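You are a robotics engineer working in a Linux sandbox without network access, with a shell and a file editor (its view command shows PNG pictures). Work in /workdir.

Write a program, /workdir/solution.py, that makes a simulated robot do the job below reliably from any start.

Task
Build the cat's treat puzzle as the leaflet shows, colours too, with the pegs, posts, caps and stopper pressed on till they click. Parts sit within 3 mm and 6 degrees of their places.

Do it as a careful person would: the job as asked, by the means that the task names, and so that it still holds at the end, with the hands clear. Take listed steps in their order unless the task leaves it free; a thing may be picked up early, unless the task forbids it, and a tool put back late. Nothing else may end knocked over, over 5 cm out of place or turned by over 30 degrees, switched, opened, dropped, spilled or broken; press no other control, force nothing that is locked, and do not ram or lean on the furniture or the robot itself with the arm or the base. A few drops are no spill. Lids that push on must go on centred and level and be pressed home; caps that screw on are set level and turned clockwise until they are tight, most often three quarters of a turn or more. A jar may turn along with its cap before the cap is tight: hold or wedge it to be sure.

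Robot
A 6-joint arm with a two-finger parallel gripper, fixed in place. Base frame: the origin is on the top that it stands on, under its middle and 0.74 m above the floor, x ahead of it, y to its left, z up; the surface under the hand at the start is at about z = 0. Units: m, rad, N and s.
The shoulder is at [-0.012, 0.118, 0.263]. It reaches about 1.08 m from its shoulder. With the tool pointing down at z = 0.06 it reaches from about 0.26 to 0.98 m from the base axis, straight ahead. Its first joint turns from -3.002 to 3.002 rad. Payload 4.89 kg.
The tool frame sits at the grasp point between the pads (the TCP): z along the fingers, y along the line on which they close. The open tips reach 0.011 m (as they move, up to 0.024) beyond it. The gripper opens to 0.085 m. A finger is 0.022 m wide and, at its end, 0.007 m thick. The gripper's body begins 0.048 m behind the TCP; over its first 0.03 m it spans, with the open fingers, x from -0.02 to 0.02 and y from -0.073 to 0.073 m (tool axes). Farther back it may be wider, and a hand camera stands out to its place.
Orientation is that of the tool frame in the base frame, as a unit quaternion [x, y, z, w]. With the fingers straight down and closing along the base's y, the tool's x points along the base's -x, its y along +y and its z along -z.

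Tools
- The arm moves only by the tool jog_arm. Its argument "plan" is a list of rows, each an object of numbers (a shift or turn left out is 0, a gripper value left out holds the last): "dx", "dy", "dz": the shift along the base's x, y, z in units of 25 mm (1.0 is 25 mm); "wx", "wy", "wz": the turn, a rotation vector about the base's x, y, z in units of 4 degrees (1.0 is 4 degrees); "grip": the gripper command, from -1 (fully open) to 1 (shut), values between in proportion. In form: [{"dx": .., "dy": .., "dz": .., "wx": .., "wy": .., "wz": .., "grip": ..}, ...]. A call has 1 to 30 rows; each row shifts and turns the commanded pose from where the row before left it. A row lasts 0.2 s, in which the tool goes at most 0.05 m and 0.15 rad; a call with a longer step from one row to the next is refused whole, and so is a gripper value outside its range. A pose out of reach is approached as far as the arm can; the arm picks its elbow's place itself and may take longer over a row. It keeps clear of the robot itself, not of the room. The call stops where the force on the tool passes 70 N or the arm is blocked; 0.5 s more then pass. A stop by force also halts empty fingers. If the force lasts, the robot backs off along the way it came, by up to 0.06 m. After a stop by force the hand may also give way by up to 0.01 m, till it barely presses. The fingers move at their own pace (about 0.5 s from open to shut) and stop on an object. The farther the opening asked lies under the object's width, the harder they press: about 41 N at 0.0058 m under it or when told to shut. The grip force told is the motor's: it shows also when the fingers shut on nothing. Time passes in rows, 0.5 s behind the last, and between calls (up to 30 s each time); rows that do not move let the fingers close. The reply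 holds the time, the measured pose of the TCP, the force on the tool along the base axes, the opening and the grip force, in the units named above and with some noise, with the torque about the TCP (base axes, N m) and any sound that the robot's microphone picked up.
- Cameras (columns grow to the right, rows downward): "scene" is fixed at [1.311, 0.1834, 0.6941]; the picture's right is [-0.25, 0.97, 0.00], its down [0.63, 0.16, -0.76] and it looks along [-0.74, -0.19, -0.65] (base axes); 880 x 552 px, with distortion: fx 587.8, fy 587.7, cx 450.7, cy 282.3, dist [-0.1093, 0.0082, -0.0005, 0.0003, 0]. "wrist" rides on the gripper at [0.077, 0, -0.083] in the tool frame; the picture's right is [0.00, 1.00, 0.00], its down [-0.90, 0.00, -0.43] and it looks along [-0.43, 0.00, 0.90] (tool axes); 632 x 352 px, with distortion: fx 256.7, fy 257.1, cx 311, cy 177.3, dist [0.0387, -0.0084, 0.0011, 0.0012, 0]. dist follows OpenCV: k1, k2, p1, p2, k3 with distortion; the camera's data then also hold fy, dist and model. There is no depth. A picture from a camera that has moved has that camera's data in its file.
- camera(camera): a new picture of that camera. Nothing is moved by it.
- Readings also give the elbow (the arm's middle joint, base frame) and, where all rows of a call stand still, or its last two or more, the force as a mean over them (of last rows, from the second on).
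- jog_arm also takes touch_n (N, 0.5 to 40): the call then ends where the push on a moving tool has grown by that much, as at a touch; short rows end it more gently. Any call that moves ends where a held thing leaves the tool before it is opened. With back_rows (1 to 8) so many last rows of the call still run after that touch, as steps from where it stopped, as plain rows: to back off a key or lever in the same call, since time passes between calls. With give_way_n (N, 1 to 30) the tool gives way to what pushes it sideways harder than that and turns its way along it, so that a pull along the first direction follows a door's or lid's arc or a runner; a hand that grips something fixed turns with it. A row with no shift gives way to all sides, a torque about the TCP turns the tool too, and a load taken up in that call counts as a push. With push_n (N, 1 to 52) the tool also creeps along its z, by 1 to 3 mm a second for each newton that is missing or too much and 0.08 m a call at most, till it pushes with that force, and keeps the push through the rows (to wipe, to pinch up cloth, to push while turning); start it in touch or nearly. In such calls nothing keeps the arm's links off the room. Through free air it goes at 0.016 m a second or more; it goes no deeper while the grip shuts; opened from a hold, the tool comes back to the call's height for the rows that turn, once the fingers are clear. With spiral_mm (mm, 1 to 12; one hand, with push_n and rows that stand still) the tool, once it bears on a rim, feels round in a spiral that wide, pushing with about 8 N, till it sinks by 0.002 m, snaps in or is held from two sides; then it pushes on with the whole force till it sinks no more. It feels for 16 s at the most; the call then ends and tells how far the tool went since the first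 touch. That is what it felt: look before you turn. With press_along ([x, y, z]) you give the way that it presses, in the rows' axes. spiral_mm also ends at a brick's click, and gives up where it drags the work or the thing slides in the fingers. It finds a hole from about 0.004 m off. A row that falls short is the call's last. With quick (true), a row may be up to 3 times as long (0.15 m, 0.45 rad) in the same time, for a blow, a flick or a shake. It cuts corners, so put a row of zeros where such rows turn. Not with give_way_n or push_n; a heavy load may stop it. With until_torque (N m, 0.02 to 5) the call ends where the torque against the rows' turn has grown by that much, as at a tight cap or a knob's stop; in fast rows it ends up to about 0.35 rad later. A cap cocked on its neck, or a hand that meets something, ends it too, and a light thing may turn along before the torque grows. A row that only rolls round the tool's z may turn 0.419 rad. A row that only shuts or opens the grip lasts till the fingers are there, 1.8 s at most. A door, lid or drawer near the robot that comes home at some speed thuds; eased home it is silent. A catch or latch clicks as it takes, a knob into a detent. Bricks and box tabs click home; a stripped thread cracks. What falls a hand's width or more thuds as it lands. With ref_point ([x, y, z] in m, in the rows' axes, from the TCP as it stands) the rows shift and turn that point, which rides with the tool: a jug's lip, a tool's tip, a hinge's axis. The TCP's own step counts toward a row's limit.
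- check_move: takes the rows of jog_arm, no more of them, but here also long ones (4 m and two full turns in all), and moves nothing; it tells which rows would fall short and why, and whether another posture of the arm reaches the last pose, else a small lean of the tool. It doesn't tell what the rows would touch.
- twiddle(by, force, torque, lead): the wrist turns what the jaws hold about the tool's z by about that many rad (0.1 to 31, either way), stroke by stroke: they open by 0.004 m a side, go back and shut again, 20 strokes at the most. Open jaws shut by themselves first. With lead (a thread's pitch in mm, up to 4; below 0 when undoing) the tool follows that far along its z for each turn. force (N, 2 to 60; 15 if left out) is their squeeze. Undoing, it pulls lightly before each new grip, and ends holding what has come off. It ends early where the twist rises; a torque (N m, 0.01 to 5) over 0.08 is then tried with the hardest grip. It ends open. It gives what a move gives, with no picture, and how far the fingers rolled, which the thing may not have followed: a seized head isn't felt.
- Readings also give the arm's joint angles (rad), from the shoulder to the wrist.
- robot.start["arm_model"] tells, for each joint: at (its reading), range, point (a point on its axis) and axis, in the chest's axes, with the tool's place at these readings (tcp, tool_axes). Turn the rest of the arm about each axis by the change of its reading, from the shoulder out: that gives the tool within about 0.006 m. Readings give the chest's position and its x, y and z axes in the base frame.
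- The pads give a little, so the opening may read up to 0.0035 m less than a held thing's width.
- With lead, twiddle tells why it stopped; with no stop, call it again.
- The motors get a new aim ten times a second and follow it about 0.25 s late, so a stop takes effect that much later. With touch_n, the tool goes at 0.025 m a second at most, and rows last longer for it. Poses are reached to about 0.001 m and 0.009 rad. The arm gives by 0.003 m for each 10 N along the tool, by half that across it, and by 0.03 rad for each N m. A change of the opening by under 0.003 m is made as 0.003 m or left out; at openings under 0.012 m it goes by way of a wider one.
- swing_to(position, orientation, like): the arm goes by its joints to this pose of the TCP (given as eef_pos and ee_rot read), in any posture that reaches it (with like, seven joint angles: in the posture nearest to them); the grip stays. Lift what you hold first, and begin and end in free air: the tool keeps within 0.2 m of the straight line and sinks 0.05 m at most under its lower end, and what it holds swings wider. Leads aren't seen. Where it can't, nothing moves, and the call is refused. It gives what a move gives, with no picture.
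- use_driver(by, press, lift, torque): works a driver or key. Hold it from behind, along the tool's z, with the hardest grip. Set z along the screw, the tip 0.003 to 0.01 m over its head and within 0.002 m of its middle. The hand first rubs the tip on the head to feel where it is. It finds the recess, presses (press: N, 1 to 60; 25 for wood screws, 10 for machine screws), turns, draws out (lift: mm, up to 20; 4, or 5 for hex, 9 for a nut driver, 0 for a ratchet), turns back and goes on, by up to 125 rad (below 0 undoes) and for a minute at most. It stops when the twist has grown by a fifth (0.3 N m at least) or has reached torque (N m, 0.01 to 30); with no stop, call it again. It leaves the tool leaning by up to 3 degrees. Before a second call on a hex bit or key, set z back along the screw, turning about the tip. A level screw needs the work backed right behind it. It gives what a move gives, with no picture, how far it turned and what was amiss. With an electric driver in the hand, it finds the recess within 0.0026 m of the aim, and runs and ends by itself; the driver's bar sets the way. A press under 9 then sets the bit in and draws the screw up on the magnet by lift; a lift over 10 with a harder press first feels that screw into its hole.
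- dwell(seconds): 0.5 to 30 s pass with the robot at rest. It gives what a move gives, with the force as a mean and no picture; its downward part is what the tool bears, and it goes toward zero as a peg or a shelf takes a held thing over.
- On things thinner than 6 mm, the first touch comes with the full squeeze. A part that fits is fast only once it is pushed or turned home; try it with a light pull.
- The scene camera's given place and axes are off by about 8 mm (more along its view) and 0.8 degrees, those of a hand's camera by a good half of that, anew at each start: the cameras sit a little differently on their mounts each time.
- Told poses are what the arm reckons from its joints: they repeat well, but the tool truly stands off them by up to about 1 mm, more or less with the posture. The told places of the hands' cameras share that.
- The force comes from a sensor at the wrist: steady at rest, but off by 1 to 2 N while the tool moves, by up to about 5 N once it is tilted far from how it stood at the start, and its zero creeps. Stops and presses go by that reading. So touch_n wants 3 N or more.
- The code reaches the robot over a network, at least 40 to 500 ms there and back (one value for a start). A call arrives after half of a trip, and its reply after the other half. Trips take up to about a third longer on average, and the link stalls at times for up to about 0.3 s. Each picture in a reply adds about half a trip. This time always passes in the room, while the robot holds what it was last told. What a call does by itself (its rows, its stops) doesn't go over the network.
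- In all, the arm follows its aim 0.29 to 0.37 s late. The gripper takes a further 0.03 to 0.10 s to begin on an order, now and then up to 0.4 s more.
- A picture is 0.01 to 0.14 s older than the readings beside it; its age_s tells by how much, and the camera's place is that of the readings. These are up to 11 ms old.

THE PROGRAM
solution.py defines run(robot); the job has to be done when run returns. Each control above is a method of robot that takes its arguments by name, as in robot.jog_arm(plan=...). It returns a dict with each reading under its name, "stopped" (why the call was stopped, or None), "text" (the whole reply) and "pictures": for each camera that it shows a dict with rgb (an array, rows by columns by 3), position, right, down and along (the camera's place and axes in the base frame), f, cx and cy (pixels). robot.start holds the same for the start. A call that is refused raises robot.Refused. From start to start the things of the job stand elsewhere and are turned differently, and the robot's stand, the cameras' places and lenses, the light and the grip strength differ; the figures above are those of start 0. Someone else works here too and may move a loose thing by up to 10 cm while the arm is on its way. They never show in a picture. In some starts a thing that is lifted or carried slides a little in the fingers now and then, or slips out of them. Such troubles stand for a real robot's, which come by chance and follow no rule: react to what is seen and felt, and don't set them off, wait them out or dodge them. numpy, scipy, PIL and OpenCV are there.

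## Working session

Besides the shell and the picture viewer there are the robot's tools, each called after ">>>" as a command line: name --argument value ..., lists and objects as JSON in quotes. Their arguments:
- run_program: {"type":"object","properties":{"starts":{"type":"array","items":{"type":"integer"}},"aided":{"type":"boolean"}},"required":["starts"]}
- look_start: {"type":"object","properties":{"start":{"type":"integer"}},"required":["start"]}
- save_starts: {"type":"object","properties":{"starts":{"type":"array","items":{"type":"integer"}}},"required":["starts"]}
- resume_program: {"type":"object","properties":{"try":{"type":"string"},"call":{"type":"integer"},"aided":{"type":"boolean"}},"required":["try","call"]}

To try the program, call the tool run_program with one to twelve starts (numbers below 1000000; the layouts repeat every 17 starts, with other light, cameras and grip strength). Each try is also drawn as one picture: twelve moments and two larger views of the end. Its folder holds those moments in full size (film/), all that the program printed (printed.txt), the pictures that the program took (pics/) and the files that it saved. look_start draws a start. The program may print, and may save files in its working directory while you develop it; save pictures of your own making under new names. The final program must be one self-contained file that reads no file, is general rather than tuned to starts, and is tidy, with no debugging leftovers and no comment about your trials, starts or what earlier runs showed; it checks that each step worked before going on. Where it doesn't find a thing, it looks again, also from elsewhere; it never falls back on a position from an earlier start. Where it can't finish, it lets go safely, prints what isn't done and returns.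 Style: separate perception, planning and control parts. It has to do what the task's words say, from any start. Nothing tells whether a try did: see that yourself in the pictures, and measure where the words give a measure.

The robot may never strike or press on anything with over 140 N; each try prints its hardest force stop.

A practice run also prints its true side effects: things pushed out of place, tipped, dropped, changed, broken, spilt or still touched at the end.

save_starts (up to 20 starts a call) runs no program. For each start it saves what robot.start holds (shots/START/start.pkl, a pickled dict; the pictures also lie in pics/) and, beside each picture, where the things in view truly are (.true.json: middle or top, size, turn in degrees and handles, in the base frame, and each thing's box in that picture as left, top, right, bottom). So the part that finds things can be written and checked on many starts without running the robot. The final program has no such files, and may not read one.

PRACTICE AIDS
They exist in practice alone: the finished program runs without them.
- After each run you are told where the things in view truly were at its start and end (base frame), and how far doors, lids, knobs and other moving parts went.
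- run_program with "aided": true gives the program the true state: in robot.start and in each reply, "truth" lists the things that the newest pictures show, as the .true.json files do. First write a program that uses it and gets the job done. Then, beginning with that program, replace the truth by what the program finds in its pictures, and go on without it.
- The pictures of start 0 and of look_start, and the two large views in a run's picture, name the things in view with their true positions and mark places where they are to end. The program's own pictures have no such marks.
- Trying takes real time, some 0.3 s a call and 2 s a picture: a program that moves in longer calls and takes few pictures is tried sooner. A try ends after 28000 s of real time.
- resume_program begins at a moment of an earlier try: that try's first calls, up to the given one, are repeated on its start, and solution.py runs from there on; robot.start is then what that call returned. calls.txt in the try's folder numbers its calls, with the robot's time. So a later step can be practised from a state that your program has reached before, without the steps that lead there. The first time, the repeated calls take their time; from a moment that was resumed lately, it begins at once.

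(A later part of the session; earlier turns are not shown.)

```bash
cd /workdir; cat src/00_geometry.py src/10_models.py
```

```text
"""Builds the cat's treat puzzle as its leaflet shows.

The file has five parts: geometry, models of the things, perception, planning and control.
Lengths are in metres unless they are multiplied by MM; poses are 4x4 matrices in the base frame.
"""
import functools
import itertools
from dataclasses import dataclass, field

import cv2
import numpy as np
from scipy import ndimage
from scipy.spatial.transform import Rotation

# ======================================================================================
# Geometry
# ======================================================================================

MM = 1e-3
DEG = np.pi / 180
X, Y, Z = np.eye(3)


def unit(v):
    v = np.asarray(v, float)
    return v / np.maximum(np.linalg.norm(v, axis=-1, keepdims=True), 1e-12)


def rot(vector):
    """Rotation matrix of a rotation vector."""
    return cv2.Rodrigues(np.asarray(vector, float))[0]


def rotvec(matrix):
    return Rotation.from_matrix(matrix).as_rotvec()


def pose(position=(0, 0, 0), rotation=None):
    T = np.eye(4)
    T[:3, 3] = position
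    if rotation is not None:
        T[:3, :3] = rotation
    return T


def flat_pose(x, y, z, yaw):
    return pose((x, y, z), rot(Z * yaw))


def inverse(T):
    return pose(-T[:3, :3].T @ T[:3, 3], T[:3, :3].T)


def apply(T, points):
    return np.asarray(points) @ T[:3, :3].T + T[:3, 3]


def to_local(T, points):
    return (np.asarray(points) - T[:3, 3]) @ T[:3, :3]


def shifted(T, shift):
    return pose(T[:3, 3] + shift, T[:3, :3])


def yaw_of(T):
    return np.arctan2(T[1, 0], T[0, 0])


def wrap(angle):
    return (angle + np.pi) % (2 * np.pi) - np.pi


def angle_between(a, b):
    return np.arccos(np.clip(unit(a) @ unit(b), -1, 1))


def swing(a, b):
    """The smallest rotation that takes direction a to direction b."""
    axis = np.cross(a, b)
    if np.linalg.norm(axis) < 1e-9:
        axis = np.cross(a, X if abs(unit(a)[0]) < 0.9 else Y)
    return rot(unit(axis) * angle_between(a, b))


def gap(A, B):
    """Distance and angle between two poses."""
    cosine = (np.trace(A[:3, :3].T @ B[:3, :3]) - 1) / 2
    return np.linalg.norm(A[:3, 3] - B[:3, 3]), np.arccos(np.clip(cosine, -1, 1))


# ======================================================================================
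# Models of the things (outlines are given in mm; a part's origin is the middle of its foot)
# ======================================================================================

@dataclass
class Edges:
    """Sample points on edges, with their directions and the normals of the two faces that meet there."""
    points: np.ndarray
    tangents: np.ndarray
    first: np.ndarray
    second: np.ndarray
    crease: np.ndarray          # how well the edge shows when both faces are in view

    def __getitem__(self, pick):
        return Edges(*(a[pick] for a in vars(self).values()))

    def moved(self, T):
        R = T[:3, :3].T
        return Edges(apply(T, self.points), self.tangents @ R, self.first @ R, self.second @ R, self.crease)

    @staticmethod
    def of(points, tangents, first, second, crease=1.0):
        shape = np.shape(points)
        return Edges(*(np.broadcast_to(a, shape) for a in (points, tangents, first, second)),
                     np.broadcast_to(crease, shape[:1]))

    @staticmethod
    def joined(pieces):
        return Edges(*(np.concatenate(a) for a in zip(*(vars(p).values() for p in pieces))))


def rectangle(width, length, centre=(0, 0), radius=0.0):
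    """Counter-clockwise outline of a rectangle with rounded corners."""
    corners = []
    for k, (a, b) in enumerate(((1, 1), (-1, 1), (-1, -1), (1, -1))):
        for t in (k + (np.linspace(0, 1, 5) if radius else np.zeros(1))) * np.pi / 2:
            corners.append((a * (width / 2 - radius) + radius * np.cos(t), b * (length / 2 - radius) + radius * np.sin(t)))
    return np.array(corners) + centre


def circle(radius, centre=(0, 0), count=24):
    t = np.arange(count) * 2 * np.pi / count
    return np.c_[np.cos(t), np.sin(t)] * radius / np.cos(np.pi / count) + centre


def sides_of(outline):
    """Directions, outward normals and lengths of a counter-clockwise outline's sides."""
    step = np.roll(outline, -1, axis=0) - outline
    along = unit(step)
    return along, np.c_[along[:, 1], -along[:, 0]], np.linalg.norm(step, axis=1)


def spread(length, spacing):
    count = max(1, round(length / spacing))
    return (np.arange(count) + 0.5) * length / count


def walk(outline, spacing):
    """Evenly spaced points along an outline, with directions and outward normals, in the plane z = 0."""
    along, out, length = sides_of(outline)
    ends = np.cumsum(length)
    s = spread(ends[-1], spacing)
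    side = np.searchsorted(ends, s)
    points = outline[side] + along[side] * (s - ends[side] + length[side])[:, None]
    return [np.c_[a, np.zeros(len(s))] for a in (points, along[side], out[side])]


def outline_distance(outline, points):
    """Signed distance of 2D points from an outline (negative inside)."""
    nearest = np.full(len(points), np.inf)
    inside = np.zeros(len(points), bool)
    for a, b in zip(outline, np.roll(outline, -1, axis=0)):
        side, offset = b - a, points - a
        share = np.clip(offset @ side / (side @ side), 0, 1)
        nearest = np.minimum(nearest, np.linalg.norm(offset - share[:, None] * side, axis=1))
        if side[1]:
            inside ^= ((offset[:, 1] >= 0) != (points[:, 1] >= b[1])) & (offset[:, 0] < offset[:, 1] * side[0] / side[1])
    return np.where(inside, -nearest, nearest)


def box_distance(points, low, high):
    excess = np.maximum(low - points, points - high)
    return np.linalg.norm(np.maximum(excess, 0), axis=-1) + np.minimum(excess.max(axis=-1), 0)


def box_hides(points, eye, low, high):
    """Whether the box lies between each point and the eye."""
    ray = eye - points
    ray = np.where(np.abs(ray) < 1e-9, 1e-9, ray)
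    a, b = (low - points) / ray, (high - points) / ray
    enter, leave = np.minimum(a, b).max(axis=-1), np.maximum(a, b).min(axis=-1)
    return (enter < leave) & (leave > 0) & (enter < 1)


ACROSS_X = pose(rotation=np.c_[Y, Z, X])
ACROSS_Y = pose(rotation=np.c_[X, Z, -Y])


class Prism:
    """An outline drawn out along the z axis of its frame."""

    def __init__(self, outline, low, high, frame=np.eye(4)):
        self.outline, self.low, self.high, self.frame = np.array(outline) * MM, low * MM, high * MM, frame

    def distance(self, points):
        p = to_local(self.frame, points)
        d = np.c_[outline_distance(self.outline, p[:, :2]), np.maximum(self.low - p[:, 2], p[:, 2] - self.high)]
        return np.linalg.norm(np.maximum(d, 0), axis=1) + np.minimum(d.max(axis=1), 0)

    def edges(self, spacing):
        points, along, out = walk(self.outline, spacing)
        pieces = [Edges.of(points + Z * self.low, along, out, -Z), Edges.of(points + Z * self.high, along, out, Z)]
        normals = np.c_[sides_of(self.outline)[1], np.zeros(len(self.outline))]
        heights = self.low + spread(self.high - self.low, spacing)
        for k, corner in enumerate(self.outline):
            if normals[k - 1] @ normals[k] < 0.8:
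                pieces.append(Edges.of(np.r_[corner, 0] + np.outer(heights, Z), Z, normals[k - 1], normals[k]))
        return Edges.joined(pieces).moved(self.frame)


class Lathe:
    """A counter-clockwise (radius, height) profile turned about the z axis of its frame."""

    def __init__(self, profile, frame=np.eye(4)):
        self.profile, self.frame = np.array(profile, float) * MM, frame
        along, out, length = sides_of(self.profile)
        rows = [np.r_[self.profile[k] + s * along[k], along[k], out[k]] for k in range(len(length))
                if out[k, 0] > 0.3 for s in spread(length[k], 2.5 * MM)]
        self.flank = np.array(rows)

    def distance(self, points):
        p = to_local(self.frame, points)
        mirrored = np.where(self.profile[:, :1] > 0, self.profile, self.profile - (1, 0))
        return outline_distance(mirrored, np.c_[np.hypot(p[:, 0], p[:, 1]), p[:, 2]])

    @staticmethod
    def _turned(rz, angle):
        rz = np.broadcast_to(rz, (len(angle), 2))
        return np.c_[rz[:, 0] * np.cos(angle), rz[:, 0] * np.sin(angle), rz[:, 1]]

    def edges(self, spacing):
        out = sides_of(self.profile)[1]
        pieces = []
        for k, corner in enumerate(self.profile):
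            if corner[0] > 0:
                t = spread(2 * np.pi, spacing / corner[0])
                pieces.append(Edges.of(self._turned(corner, t), self._turned((1, 0), t + np.pi / 2),
                                       self._turned(out[k - 1], t), self._turned(out[k], t),
                                       float(out[k - 1] @ out[k] < 0.4)))
        return Edges.joined(pieces).moved(self.frame)

    def limbs(self, eye):
        """The lines along which the round flanks turn away from the eye."""
        e, f = to_local(self.frame, eye), self.flank
        cosine = (f[:, 0] - f[:, 5] * (e[2] - f[:, 1]) / f[:, 4]) / max(np.hypot(e[0], e[1]), 1e-6)
        f, opening = f[np.abs(cosine) < 1], np.arccos(cosine[np.abs(cosine) < 1])
        f, t = np.r_[f, f], np.arctan2(e[1], e[0]) + np.r_[opening, -opening]
        normal = self._turned(f[:, 4:], t)
        return Edges.of(self._turned(f[:, :2], t), self._turned(f[:, 2:4], t), normal, normal).moved(self.frame)


@dataclass
class Pinch:
    """A place where the pads can hold a part: a patch in the plane midway between them."""
    width: float                # mm between the pads
    across: tuple               # the patch's sideways and upward ranges, mm
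    heights: tuple
    azimuth: float = None       # of the closing line about the part's z; None where it is round
    penalty: float = 0.0


class PartShape:
    """A loose part: its solids, colour, symmetry and the ways to hold it."""
    MARGIN = 8 * MM

    def __init__(self, name, size, colour, solids, pinches, is_round, clear=(), crease=0.5):
        self.name, self.colour, self.pinches, self.is_round = name, colour, pinches, is_round
        self.high = np.array(size) * MM * (0.5, 0.5, 1)
        self.low = self.high * (-1, -1, 0)
        self.centre = (self.low + self.high) / 2
        self.radius = np.linalg.norm(self.high - self.centre)
        self.origin = self.low - self.MARGIN
        counts = np.ceil((self.high + self.MARGIN - self.origin) / MM).astype(int) + 1
        grid = np.indices(counts).reshape(3, -1).T * MM + self.origin
        opaque = np.min([s.distance(grid) for s in solids], axis=0)
        whole = np.min([opaque] + [s.distance(grid) for s in clear], axis=0)
        self.field = whole.reshape(counts).astype(np.float32)
        self.opaque = (opaque < -0.75 * MM).reshape(counts)
        self.lathes = [s for s in (*solids, *clear) if isinstance(s, Lathe)]
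        edges = Edges.joined([s.edges(2.5 * MM) for s in (*solids, *clear)])
        self.edges = edges[self.distance(edges.points + unit(edges.first + edges.second) * MM) > 0.3 * MM]
        self.edges.crease = self.edges.crease * crease
        self.core = self._scattered(grid[opaque < -1.2 * MM], 24)
        self.skin = np.r_[self._scattered(grid[np.abs(whole) < 0.5 * MM], 120), self.edges.points[::2]]

    @staticmethod
    def _scattered(points, count):
        chosen, nearest = [], np.linalg.norm(points - points.mean(axis=0), axis=1)
        for _ in range(count):
            chosen.append(points[nearest.argmax()])
            nearest = np.minimum(nearest, np.linalg.norm(points - chosen[-1], axis=1))
        return np.array(chosen)

    def distance(self, points):
        near = np.clip(points, self.origin, self.high + self.MARGIN)
        inner = ndimage.map_coordinates(self.field, ((near - self.origin) / MM).T, order=1, mode="nearest")
        return inner + np.linalg.norm(points - near, axis=1) * 0.8

    def hides(self, points, eye):
        hidden = box_hides(points, eye, self.low, self.high)
        start = points[hidden]
        ray = unit(eye - start)
        first = np.maximum(((self.centre - start) * ray).sum(axis=1) - self.radius, MM)
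        steps = first[:, None] + np.arange(0, 2 * self.radius, 1.3 * MM)
        cell = ((start - self.origin)[:, None] + steps[..., None] * ray[:, None]) / MM + 0.5
        cell = np.clip(cell.astype(int), 0, np.array(self.opaque.shape) - 1)
        hidden[hidden] = self.opaque[cell[..., 0], cell[..., 1], cell[..., 2]].any(axis=1)
        return hidden

    def visible_edges(self, eye, every=1):
        """Points, directions and weights of the edges that an eye (in the part's frame) sees."""
        edges = Edges.joined([self.edges] + [lathe.limbs(eye) for lathe in self.lathes])
        sight = unit(eye - edges.points)
        a, b = (edges.first * sight).sum(axis=1), (edges.second * sight).sum(axis=1)
        weight = np.where(np.minimum(a, b) < 0.01, 1.0, edges.crease)
        keep = np.flatnonzero((np.maximum(a, b) > -0.01) & (weight > 0)
                              & (np.abs((edges.tangents * sight).sum(axis=1)) < 0.97))[::every]
        keep = keep[~self.hides(edges.points[keep], eye)]
        return edges.points[keep], edges.tangents[keep], weight[keep]

    def lowest(self, rotation):
        """Height of the lowest point over the origin when the part is turned so."""
        return (self.skin @ rotation[2]).min()


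class SlabShape:
    """A plate whose top face bears lines: the board, a tray or the leaflet."""
    is_round = False

    def __init__(self, name, size, colour, outlines, spacing, frame=np.eye(4)):
        self.name, self.colour, self.frame = name, colour, frame
        self.high = np.array(size) * MM * (0.5, 0.5, 1)
        self.low = self.high * (-1, -1, 0)
        self.centre = apply(frame, (self.low + self.high) / 2)
        self.radius = np.linalg.norm(self.high - self.low) / 2
        lines = [walk(o * MM, min(spacing * MM, sides_of(o * MM)[2].sum() / 16)) for o in outlines]
        self.points = apply(frame, np.concatenate([line[0] for line in lines]) + Z * self.high[2])
        self.tangents = np.concatenate([line[1] for line in lines]) @ frame[:3, :3].T
        inner = itertools.product(np.linspace(-0.9, 0.9, 7), np.linspace(-0.9, 0.9, 5), [1])
        self.core = apply(frame, np.array(list(inner)) * self.high)

    def distance(self, points):
        return box_distance(to_local(self.frame, points), self.low, self.high)

    def hides(self, points, eye):
        return box_hides(to_local(self.frame, points), to_local(self.frame, eye), self.low + MM, self.high - MM)

    def visible_edges(self, eye, every=1):
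        keep = slice(None, None if to_local(self.frame, eye)[2] > 0.03 else 0, every)
        return self.points[keep], self.tangents[keep], np.ones(len(self.points))[keep]


def peg_shape(name, colour, height):
    profile = [(0, 0), (4.2, 0), (5, 0.8), (5, 12), (9, 12), (7.1, height - 3.5), (6, height - 1), (3.6, height), (0, height)]
    return PartShape(name, (18, 18, height), colour, [Lathe(profile)], [Pinch(17, (0, 0), (13, height - 4))], True)


def cover_shape(colour):
    profile = [(0, 0), (17.2, 0), (17.2, 7), (22, 7), (22, 11.2), (21.2, 12), (7, 12), (7, 24.8), (5.8, 26), (0, 26)]
    pinches = [Pinch(14, (0, 0), (13, 25)), Pinch(44, (0, 0), (7, 12), penalty=1.5)]
    return PartShape(colour + " cover", (44, 44, 26), colour, [Lathe(profile)], pinches, True)


def post_shape():
    outline = [(-10, 0), (10, 0), (10, 14), (15, 14), (15, 90), (4.5, 90), (4.5, 72), (-4.5, 72), (-4.5, 90), (-15, 90),
               (-15, 14), (-10, 14)]
    pinches = [Pinch(12, (-15, 15), (50, 90), 0.0), Pinch(30, (-6, 6), (50, 90), np.pi / 2, penalty=1.0)]
    return PartShape("post", (12, 30, 90), None, [Prism(outline, -6, 6, ACROSS_X)], pinches, False, crease=0.7)


def tube_shape():
    axle = [(0, 15), (6, 15), (6, 28), (3.5, 28), (3.5, 41), (0, 41)]
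    solids = [Lathe([(0, 0), (16, 0), (16, 8), (0, 8)]), Lathe([(13, 40), (16.2, 40), (16.2, 52), (13, 52)])]
    solids += [Lathe(axle, flat_pose(0, 0, 46 * MM, turn) @ ACROSS_X) for turn in (0, np.pi)]
    wall = Lathe([(13, 8), (16, 8), (16, 64), (13, 64)])
    pinches = [Pinch(32, (0, 0), (38, 63), np.pi / 2), Pinch(32, (0, 0), (2, 34), 0.0, penalty=2.0)]
    return PartShape("tube", (82, 33, 64), "white", solids, pinches, False, clear=[wall], crease=0.7)


def cap_shape():
    block = Prism(rectangle(19, 37), 0, 13.4)
    pinches = [Pinch(37, (-9.5, 9.5), (0, 13.4), np.pi / 2), Pinch(19, (-18.5, 18.5), (0, 13.4), 0.0, penalty=1.5)]
    return PartShape("cap", (19, 37, 13.4), "black", [block], pinches, False, crease=0.2)


def fence_shape():
    crest = [(x, 36 + 4 * np.cos(x * 3 * np.pi / 64)) for x in np.linspace(64, -64, 25)]
    outline = [(-64, 12), (-50, 12), (-50, 0), (50, 0), (50, 12), (64, 12)] + crest
    return PartShape("fence", (128, 12, 40), "green", [Prism(outline, -6, 6, ACROSS_Y)],
                     [Pinch(12, (-30, 30), (13, 36), np.pi / 2)], False)


POST, TUBE, CAP, FENCE = post_shape(), tube_shape(), cap_shape(), fence_shape()
STOPPER = PartShape("stopper", (32, 32, 17), "purple",
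                    [Lathe([(0, 0), (12.6, 0), (12.6, 7), (16, 7), (16, 15.8), (14.8, 17), (0, 17)])],
                    [Pinch(32, (0, 0), (7, 16))], True)
CUP = PartShape("cup", (42, 42, 34), "steel",
                [Lathe([(0, 0), (20, 0), (21, 1), (21, 34), (18.3, 34), (18.3, 3), (0, 3)])],
                [Pinch(42, (0, 0), (3, 34))], True)
COVERS = {colour: cover_shape(colour) for colour in ("red", "yellow", "blue")}
PEGS = {"orange": peg_shape("tall peg", "orange", 60), "teal": peg_shape("short peg", "teal", 40)}
KIT = {POST: 2, TUBE: 1, CAP: 2, STOPPER: 1, CUP: 3, FENCE: 2, **dict.fromkeys(COVERS.values(), 1),
       **dict.fromkeys(PEGS.values(), 3)}

# Places on the board, mm from its middle.
WELLS = [(-128, 62), (-62, 62), (4, 62)]
MORTISES = [(70, 56), (140, 56)]
SLOTS = [(78, -26), (78, -78)]
PEG_HOLES = [(x, y) for y in (-22, -76) for x in (-138, -92, -46)]
BOARD = SlabShape("board", (340, 220, 22), "wood",
                  [rectangle(340, 220, radius=14)] + [circle(21.5, c) for c in WELLS]
                  + [rectangle(12.6, 20.6, c) for c in MORTISES] + [rectangle(101, 12.9, c) for c in SLOTS]
                  + [circle(5.2, c, 16) for c in PEG_HOLES], 8)
TRAY = SlabShape("tray", (210, 280, 18), "wood", [rectangle(210, 280, radius=10)], 8)

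# The leaflet's origin is the middle of its lower edge; PLAN is its picture of the board from above.
PLAN_CENTRE, PLAN_SCALE = np.array([124.5, -106]), 0.312
LEAFLET = SlabShape("leaflet", (424, 300, 3), "paper",
                    [rectangle(424, 300), rectangle(340 * PLAN_SCALE, 220 * PLAN_SCALE, PLAN_CENTRE, 4)], 12,
                    pose(rotation=rot(X * 60 * DEG)) @ pose((0, 0.15, -3 * MM)))


@dataclass(eq=False)
class Thing:
    shape: object
    pose: np.ndarray
    score: float = 0.0

    @property
    def centre(self):
        return apply(self.pose, self.shape.centre)

    @property
    def tilt(self):
        return angle_between(self.pose[:3, 2], Z)

    def distance(self, points):
        return self.shape.distance(to_local(self.pose, points))

    def hides(self, points, eye):
        return self.shape.hides(to_local(self.pose, points), to_local(self.pose, eye))


def tip_reach(opening):
    """How far the fingertips reach beyond the TCP at an opening; the fingers swing on links."""
    link = 57.15 * MM
    return 24 * MM - link + np.sqrt(link ** 2 - (opening / 2 - 6 * MM) ** 2)


@functools.lru_cache(maxsize=None)
def hand_boxes(opening):
    """The hand as boxes (low corner, high corner) in the tool frame; the first two are the pads."""
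    w, tip = opening / MM / 2, tip_reach(opening) / MM
    finger = [((-11, w, tip - 37.5), (11, w + 7, tip)),
              ((-8, w + 7, tip - 12), (8, w + 11.5, tip - 2)),
              ((-9, w + 7, tip - 40), (9, w + 14, tip - 12)),
              ((-18, w, tip - 54), (18, w + 33, tip - 38)),
              ((-19.5, w / 2, -66), (19.5, w + 33, tip - 52)),
              ((-19.5, 0, -98), (19.5, 73, -58))]
    boxes = []
    for low, high in finger:
        boxes += [(low, high), ((low[0], -high[1], low[2]), (high[0], -low[1], high[2]))]
    boxes += [((-18, -25, -100), (18, 25, -48)), ((-36, -36, -150), (36, 36, -98)),
              ((-56, -17, -118), (-30, 17, -81)), ((61, -15, -118), (98, 15, -80)), ((36, -6, -126), (62, 6, -104))]
    return np.array(boxes) * MM
```

```bash
cd /workdir; cat src/20_vision.py
```

```text
# ======================================================================================
# Perception: pictures, and fitting models to them
# ======================================================================================

EDGE_BINS = 12
UNSEEN = 0.3                    # the evidence granted to a model point that a picture cannot show


def ramp(value, zero, one):
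    return np.clip((value - zero) / (one - zero), 0, 1)


def sample(image, uv, interpolation=cv2.INTER_LINEAR, outside=0):
    """Image values at pixel positions given as a (rows, columns, 2) array."""
    return cv2.remap(image, np.asarray(uv, np.float32), None, interpolation, borderValue=outside)


class Camera:
    """What is known of one camera beyond its told data: how it truly sits, and its colour cast."""

    def __init__(self):
        self.mount = np.eye(4)
        self.gains = np.ones(3, np.float32)
        self.calibrated = False


class View:
    """An undistorted picture with the pose of its camera, and for the wrist camera that of the hand."""

    def __init__(self, picture, camera, tool=None, opening=None):
        self.camera, self.tool, self.opening = camera, tool, opening
        self.K = np.array([[picture["f"], 0, picture["cx"]], [0, picture.get("fy", picture["f"]), picture["cy"]], [0, 0, 1]])
        rgb = np.ascontiguousarray(picture["rgb"][..., :3])
        self.height, self.width = rgb.shape[:2]
        lens = np.asarray(picture.get("dist", np.zeros(5)), float)
        u, v = cv2.initUndistortRectifyMap(self.K, lens, None, self.K, (self.width, self.height), cv2.CV_32FC1)
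        self.rgb = cv2.remap(rgb, u, v, cv2.INTER_CUBIC, borderMode=cv2.BORDER_REPLICATE)
        self.framed = ((u > 2) & (v > 2) & (u < self.width - 3) & (v < self.height - 3)).astype(np.uint8)
        axes = np.c_[picture["right"], picture["down"], picture["along"]]
        self.told = pose(picture["position"], Rotation.from_matrix(axes).as_matrix())
        self.cache = {}

    def cached(self, key, make):
        if key not in self.cache:
            self.cache[key] = make()
        return self.cache[key]

    @property
    def pose(self):
        return self.told @ self.camera.mount

    @property
    def eye(self):
        return self.pose[:3, 3]

    def project(self, points):
        h = to_local(self.pose, points) @ self.K.T
        return h[..., :2] / np.maximum(h[..., 2:], 1e-3)

    def rays(self, uv):
        return unit(np.c_[uv, np.ones(len(uv))] @ np.linalg.inv(self.K).T @ self.pose[:3, :3].T)

    def shows(self, points):
        """Whether points fall in the picture and beside the hand."""
        return sample(self.open_area, self.project(points)[None], cv2.INTER_NEAREST)[0] > 0

    @property
    def open_area(self):
        def make():
            mask = self.framed.copy()
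            if self.tool is not None:
                margin = (0.7 if self.camera.calibrated else 9) * MM
                for low, high in hand_boxes(self.opening)[:13]:
                    corners = np.array(list(itertools.product(*zip(low - margin, high + margin))))
                    corners[:, 2] = np.maximum(corners[:, 2], -0.08)
                    hull = cv2.convexHull(np.clip(self.project(apply(self.tool, corners)), -4e3, 4e3).astype(np.int32))
                    cv2.fillConvexPoly(mask, hull, 0)
            return mask
        return self.cached("open", make)

    def unhidden(self, points, others):
        """Whether points are seen past the hand and past other things."""
        seen = sample(self.framed, self.project(points)[None], cv2.INTER_NEAREST)[0] > 0
        if self.tool is not None and self.camera.calibrated:
            boxes = hand_boxes(self.opening)[:13, :, None]
            margin = np.array([1.0, -0.3, 1.0]) * MM
            seen &= ~box_hides(to_local(self.tool, points), to_local(self.tool, self.eye),
                               boxes[:, 0] - margin, boxes[:, 1] + margin).any(axis=0)
        else:
            seen &= self.shows(points)
        eye = self.eye
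        for other in others:
            ray, towards = unit(points[seen] - eye), other.centre - eye
            if (np.linalg.norm(np.cross(ray, towards), axis=1) < other.shape.radius).any():
                seen[seen] = ~other.hides(points[seen], eye)
        return seen

    @property
    def lab(self):
        """The picture in a colour space in which changes of hue count more than shading."""
        def make():
            smooth = cv2.GaussianBlur(self.rgb.astype(np.float32) / 255, (0, 0), 0.6)
            return cv2.cvtColor(smooth, cv2.COLOR_RGB2Lab) * np.float32([1, 1.3, 1.3])
        return self.cached("lab", make)

    def colour(self, name):
        """How much each pixel looks like a named colour, from 0 to 1."""
        def make_hsv():
            smooth = cv2.GaussianBlur(self.rgb.astype(np.float32) / 255, (0, 0), 0.8) * self.camera.gains
            hsv = cv2.cvtColor(smooth, cv2.COLOR_RGB2HSV)
            hsv[..., 2] /= np.median(hsv[..., 2][self.open_area > 0]) + 0.02
            return hsv
        return self.cached(name, lambda: colour_likeness(name, self.cached("hsv", make_hsv)).astype(np.float32))

    def edge_maps(self, blur):
        """For each edge direction, how near each pixel is to such an edge; the maps are stacked downward."""
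        def make():
            lab = cv2.GaussianBlur(self.lab, (0, 0), 0.7)
            gx, gy = (cv2.Sobel(lab, cv2.CV_32F, a, 1 - a) / 8 for a in (1, 0))
            xx, yy, xy = (gx * gx).sum(axis=2), (gy * gy).sum(axis=2), (gx * gy).sum(axis=2)
            angle = 0.5 * np.arctan2(2 * xy, xx - yy)
            strength = np.sqrt(xx + yy) / (lab[..., 0] + 20) * 1e4
            dx, dy = ((strength * f(angle)).astype(np.int16) for f in (np.cos, np.sin))
            levels = [(cv2.Canny(dx, dy, t * 0.6, t, L2gradient=True) > 0) & (self.open_area > 0) for t in (170, 450)]
            maps = []
            for k in range(EDGE_BINS):
                alike = np.cos(2 * (angle - k * np.pi / EDGE_BINS)) > np.cos(2 * 15 * DEG)
                near = [cv2.distanceTransform((~(level & alike)).astype(np.uint8), cv2.DIST_L2, 3) for level in levels]
                evidence = np.mean([np.exp(-np.minimum(d / blur, 6) ** 2 / 2) for d in near], axis=0)
                maps.append((np.where(self.open_area > 0, evidence, UNSEEN) * 255).astype(np.uint8))
            return np.vstack(maps)
        return self.cached(("edges", blur), make)


# name: (hue range in degrees, saturation range, range of brightness relative to the picture)
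COLOURS = {
    "red": ((345, 372), (0.45, 1), (0.2, 9)),
    "orange": ((16, 31), (0.62, 1), (0.7, 9)),
    "yellow": ((43, 62), (0.5, 1), (0.3, 9)),
    "green": ((85, 130), (0.4, 1), (0.2, 9)),
    "teal": ((160, 195), (0.42, 1), (0.2, 9)),
    "blue": ((200, 240), (0.35, 1), (0.2, 9)),
    "purple": ((262, 320), (0.2, 1), (0.2, 9)),
    "wood": ((12, 44), (0.22, 0.8), (0.4, 9)),
    "paper": (None, (0, 0.25), (1.0, 9)),
    "white": (None, (0, 0.22), (0.8, 9)),
    "steel": (None, (0, 0.25), (0.3, 9)),
    "black": (None, (0, 0.35), (0, 0.55)),
}


def colour_likeness(name, hsv):
    hues, saturations, values = COLOURS[name]
    likeness = np.ones(hsv.shape[:-1], np.float32)
    if hues:
        likeness *= ramp(np.abs((hsv[..., 0] - np.mean(hues) + 180) % 360 - 180) - np.ptp(hues) / 2, 4, 0)
    for channel, (low, high), soft in ((1, saturations, 0.08), (2, values, 0.15)):
        likeness *= ramp(hsv[..., channel], low - soft, low) * ramp(hsv[..., channel], high + soft, high)
    return likeness


def projected_edges(view, shape, T, every=1):
    """A model's visible edge points: in the base frame, in the picture, their normals there, their weights."""
    points, tangents, weight = shape.visible_edges(to_local(T, view.eye), every)
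    points = apply(T, points)
    uv = view.project(points)
    along = unit(view.project(points + tangents @ T[:3, :3].T * 1e-4) - uv)
    return points, uv, np.c_[along[:, 1], -along[:, 0]], weight


def sweep(shape, poses, shifts, views, blur, every=3):
    """Scores every pose at every shift (in the base frame) by the edges and the colour that the views show."""
    total = np.zeros((len(poses), len(shifts)), np.float32)
    for view in views:
        maps, onto = view.edge_maps(blur), view.K @ view.pose[:3, :3].T
        moves = (shifts @ onto.T).astype(np.float32)

        def pixels(points):
            h = ((points - view.eye) @ onto.T).astype(np.float32)
            depth = np.maximum(h[:, None, 2] + moves[:, 2], np.float32(1e-3))
            return (h[:, None, 0] + moves[:, 0]) / depth, (h[:, None, 1] + moves[:, 1]) / depth

        for row, T in zip(total, poses):
            points, _, normal, weight = projected_edges(view, shape, T, every)
            if len(points) < 5:
                row += UNSEEN
                continue
            bins = np.round(np.arctan2(normal[:, 1], normal[:, 0]) / np.pi * EDGE_BINS) % EDGE_BINS
            u, v = pixels(points)
            v = np.clip(v, 0, view.height - 1) + (bins[:, None] * view.height).astype(np.float32)
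            found = cv2.remap(maps, u, v, cv2.INTER_NEAREST, borderValue=UNSEEN * 255)
            score = (weight / weight.sum() / 255).astype(np.float32) @ found
            if shape.colour:
                tint = view.cached(("tint", shape.colour),
                                   lambda: np.where(view.open_area > 0, view.colour(shape.colour), np.float32(UNSEEN)))
                found = cv2.remap(tint, *pixels(apply(T, shape.core)), cv2.INTER_NEAREST, borderValue=UNSEEN)
                score = 0.6 * score + 0.4 * found.mean(axis=0)
            row += score
    return total / len(views)


def square_grid(half, step):
    s = np.arange(-(half // step), half // step + 1) * step
    return np.array([(x, y, 0) for x in s for y in s])


@dataclass
class Matches:
    """Model edge points in one view, each with the nearest edge that the picture has along its normal."""
    view: View
    points: np.ndarray          # in the model's frame
    normal: np.ndarray
    target: np.ndarray
    weight: np.ndarray
    strength: np.ndarray        # 0 where no edge was found, 1 for a clear one

    def residuals(self, T):
        """Distances in pixels, and their gradients with respect to the points' places in the base frame."""
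        camera, K = self.view.pose, self.view.K
        world = apply(T, self.points)
        local = to_local(camera, world)
        scaled = self.normal * (K[0, 0], K[1, 1]) / local[:, 2:]
        gradient = np.c_[scaled, -(scaled * local[:, :2]).sum(axis=1) / local[:, 2]] @ camera[:3, :3].T
        return ((self.view.project(world) - self.target) * self.normal).sum(axis=1), gradient, world


def match_edges(view, shape, T, reach, others):
    points, uv, normal, weight = projected_edges(view, shape, T)
    seen = view.unhidden(points, others) if len(points) else np.zeros(0, bool)
    if seen.sum() < 4:
        return None
    points, uv, normal, weight = points[seen], uv[seen], normal[seen], weight[seen]
    steps = np.arange(-reach - 1, reach + 1.01, 0.5)
    line = uv[:, None] + steps[:, None] * normal[:, None]
    beside = np.c_[-normal[:, 1], normal[:, 0]][:, None] * 0.8
    profile = (sample(view.lab, line + beside, cv2.INTER_CUBIC) + sample(view.lab, line - beside, cv2.INTER_CUBIC)) / 2
    change = np.linalg.norm(profile[:, 2:] - profile[:, :-2], axis=2)
    steps, middle = steps[2:-2], change[:, 1:-1]
    contrast = middle / (profile[:, 2:-2, 0] + 20) * ((middle >= change[:, :-2]) & (middle >= change[:, 2:]))
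    best = (np.sqrt(np.minimum(contrast, 0.2)) * np.exp(-(steps / reach) ** 2 / 2)).argmax(axis=1)
    rows = np.arange(len(best))
    a, b, c = (change[rows, best + k] for k in range(3))
    offset = steps[best] + 0.25 * np.clip((a - c) / np.minimum(a - 2 * b + c, -1e-6), -2, 2)
    return Matches(view, to_local(T, points), normal, uv + offset[:, None] * normal, weight,
                   ramp(contrast[rows, best], 0.015, 0.06))


def nudged(T, step, pivot):
    """The pose shifted by step[:3] and turned by step[3:] about a point of its own."""
    R = rot(step[3:]) @ T[:3, :3]
    return pose(apply(T, pivot) + step[:3] - R @ pivot, R)


def stiffness(shift, turn, axes=np.eye(3)):
    """Prior information on a pose from the spreads (mm, degrees) of its shifts and turns along given axes."""
    information = np.zeros((6, 6))
    information[:3, :3] = axes @ np.diag(1 / (np.array(shift, float) * MM) ** 2) @ axes.T
    information[3:, 3:] = axes @ np.diag(1 / (np.array(turn, float) * DEG) ** 2) @ axes.T
    return information


LOOSE = stiffness((10, 10, 10), (20, 20, 20))
LEVEL = stiffness((20, 20, 0.3), (0.1, 0.1, 20))


def fit(shape, start, views, prior=LOOSE, others=(), reaches=(4, 3, 2, 1.5)):
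    """Pulls a model onto the edges in the views; gives a Thing scored by how much of it they confirm."""
    T = start
    for reach in reaches:
        found = [m for m in (match_edges(view, shape, T, reach, others) for view in views) if m]
        for _ in range(3):
            offset = np.r_[apply(T, shape.centre) - apply(start, shape.centre), rotvec(T[:3, :3] @ start[:3, :3].T)]
            normal_matrix, pull = prior.copy(), prior @ offset
            for m in found:
                residual, gradient, world = m.residuals(T)
                J = np.c_[gradient, np.cross(world - apply(T, shape.centre), gradient)]
                weight = m.weight * m.strength / (1 + (residual / (0.3 * reach)) ** 2)
                normal_matrix += J.T @ (J * weight[:, None])
                pull += J.T @ (weight * residual)
            T = nudged(T, -np.linalg.solve(normal_matrix, pull), shape.centre)
    return Thing(shape, T, confirmation(shape, T, views, others))


def confirmation(shape, T, views, others=()):
    """The share of a model's edges and colour that the views bear out."""
    edge_sum, edge_weight, tints = 0.0, 12.0, []
    for view in views:
        m = match_edges(view, shape, T, 2, others)
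        if m:
            edge_sum += (m.weight * m.strength * np.exp(-m.residuals(T)[0] ** 2 / (2 * 0.8 ** 2))).sum()
            edge_weight += m.weight.sum()
        if m and shape.colour:
            core = apply(T, shape.core)
            seen = view.unhidden(core, [o for o in others if isinstance(o.shape, PartShape)]) & view.shows(core)
            tints += list(sample(view.colour(shape.colour), view.project(core)[None])[0][seen])
    tint = ramp(np.sum(tints) / (len(tints) + 2), 0, 0.6) if shape.colour else 1.0
    return edge_sum / edge_weight * (0.3 + 0.7 * tint)


def calibrate(camera, views, board):
    """Finds how the wrist camera sits on the hand, together with the board's pose, from views of the board."""
    T = board
    prior = np.zeros((12, 12))
    prior[:6, :6], prior[6:, 6:] = stiffness((30, 30, 1), (0.2, 0.2, 20)), stiffness((6, 6, 6), (1, 1, 1))
    for reach in (12, 10, 8, 6, 4, 3, 2, 1.5, 1.5):
        found = [m for m in (match_edges(view, BOARD, T, reach, ()) for view in views) if m]
        for _ in range(3):
            offset = np.r_[T[:3, 3] - board[:3, 3], rotvec(T[:3, :3] @ board[:3, :3].T),
                           camera.mount[:3, 3], rotvec(camera.mount[:3, :3])]
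            normal_matrix, pull = prior.copy(), prior @ offset
            for m in found:
                residual, gradient, world = m.residuals(T)
                inner, local = gradient @ m.view.pose[:3, :3], to_local(m.view.pose, world)
                J = np.c_[gradient, np.cross(world - T[:3, 3], gradient), -inner, -np.cross(local, inner)]
                weight = m.strength / (1 + (residual / (0.3 * reach)) ** 2)
                normal_matrix += J.T @ (J * weight[:, None])
                pull += J.T @ (weight * residual)
            step = -np.linalg.solve(normal_matrix, pull)
            T = nudged(T, step[:6], np.zeros(3))
            camera.mount = camera.mount @ pose(step[6:9], rot(step[9:]))
    camera.calibrated = True
    for view in views:
        view.cache.clear()
    return Thing(BOARD, T, confirmation(BOARD, T, views))


def peaks(scores, poses, shifts, count, apart):
    """The best poses of a sweep that differ from each other by a distance or by a large turn."""
    chosen = []
    for flat in np.argsort(-scores, axis=None)[:400]:
        i, j = np.unravel_index(flat, scores.shape)
        T = shifted(poses[i], shifts[j])
        if all(gap(T, other)[0] > apart or gap(T, other)[1] > 25 * DEG for _, other in chosen):
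            chosen.append((scores[i, j], T))
            if len(chosen) == count:
                break
    return chosen


def find_slab(shape, views, centre, half, yaws, step=0.012, blur=4.0, others=()):
    """Searches a square of the table for a board, a tray or the leaflet; gives the fits, best first."""
    poses = [flat_pose(centre[0], centre[1], 0, yaw) for yaw in yaws]
    shifts = square_grid(half, step)
    scores = sweep(shape, poses, shifts, views, blur, every=max(1, len(shape.points) // 70))
    prior = LEVEL if views[0].camera.calibrated else stiffness((30, 30, 6), (0.7, 0.7, 20))
    fits = [fit(shape, T, views, prior, others, (8, 6, 4, 3, 2, 2)) for _, T in peaks(scores, poses, shifts, 8, 0.03)]
    return sorted(fits, key=lambda thing: -thing.score)
```

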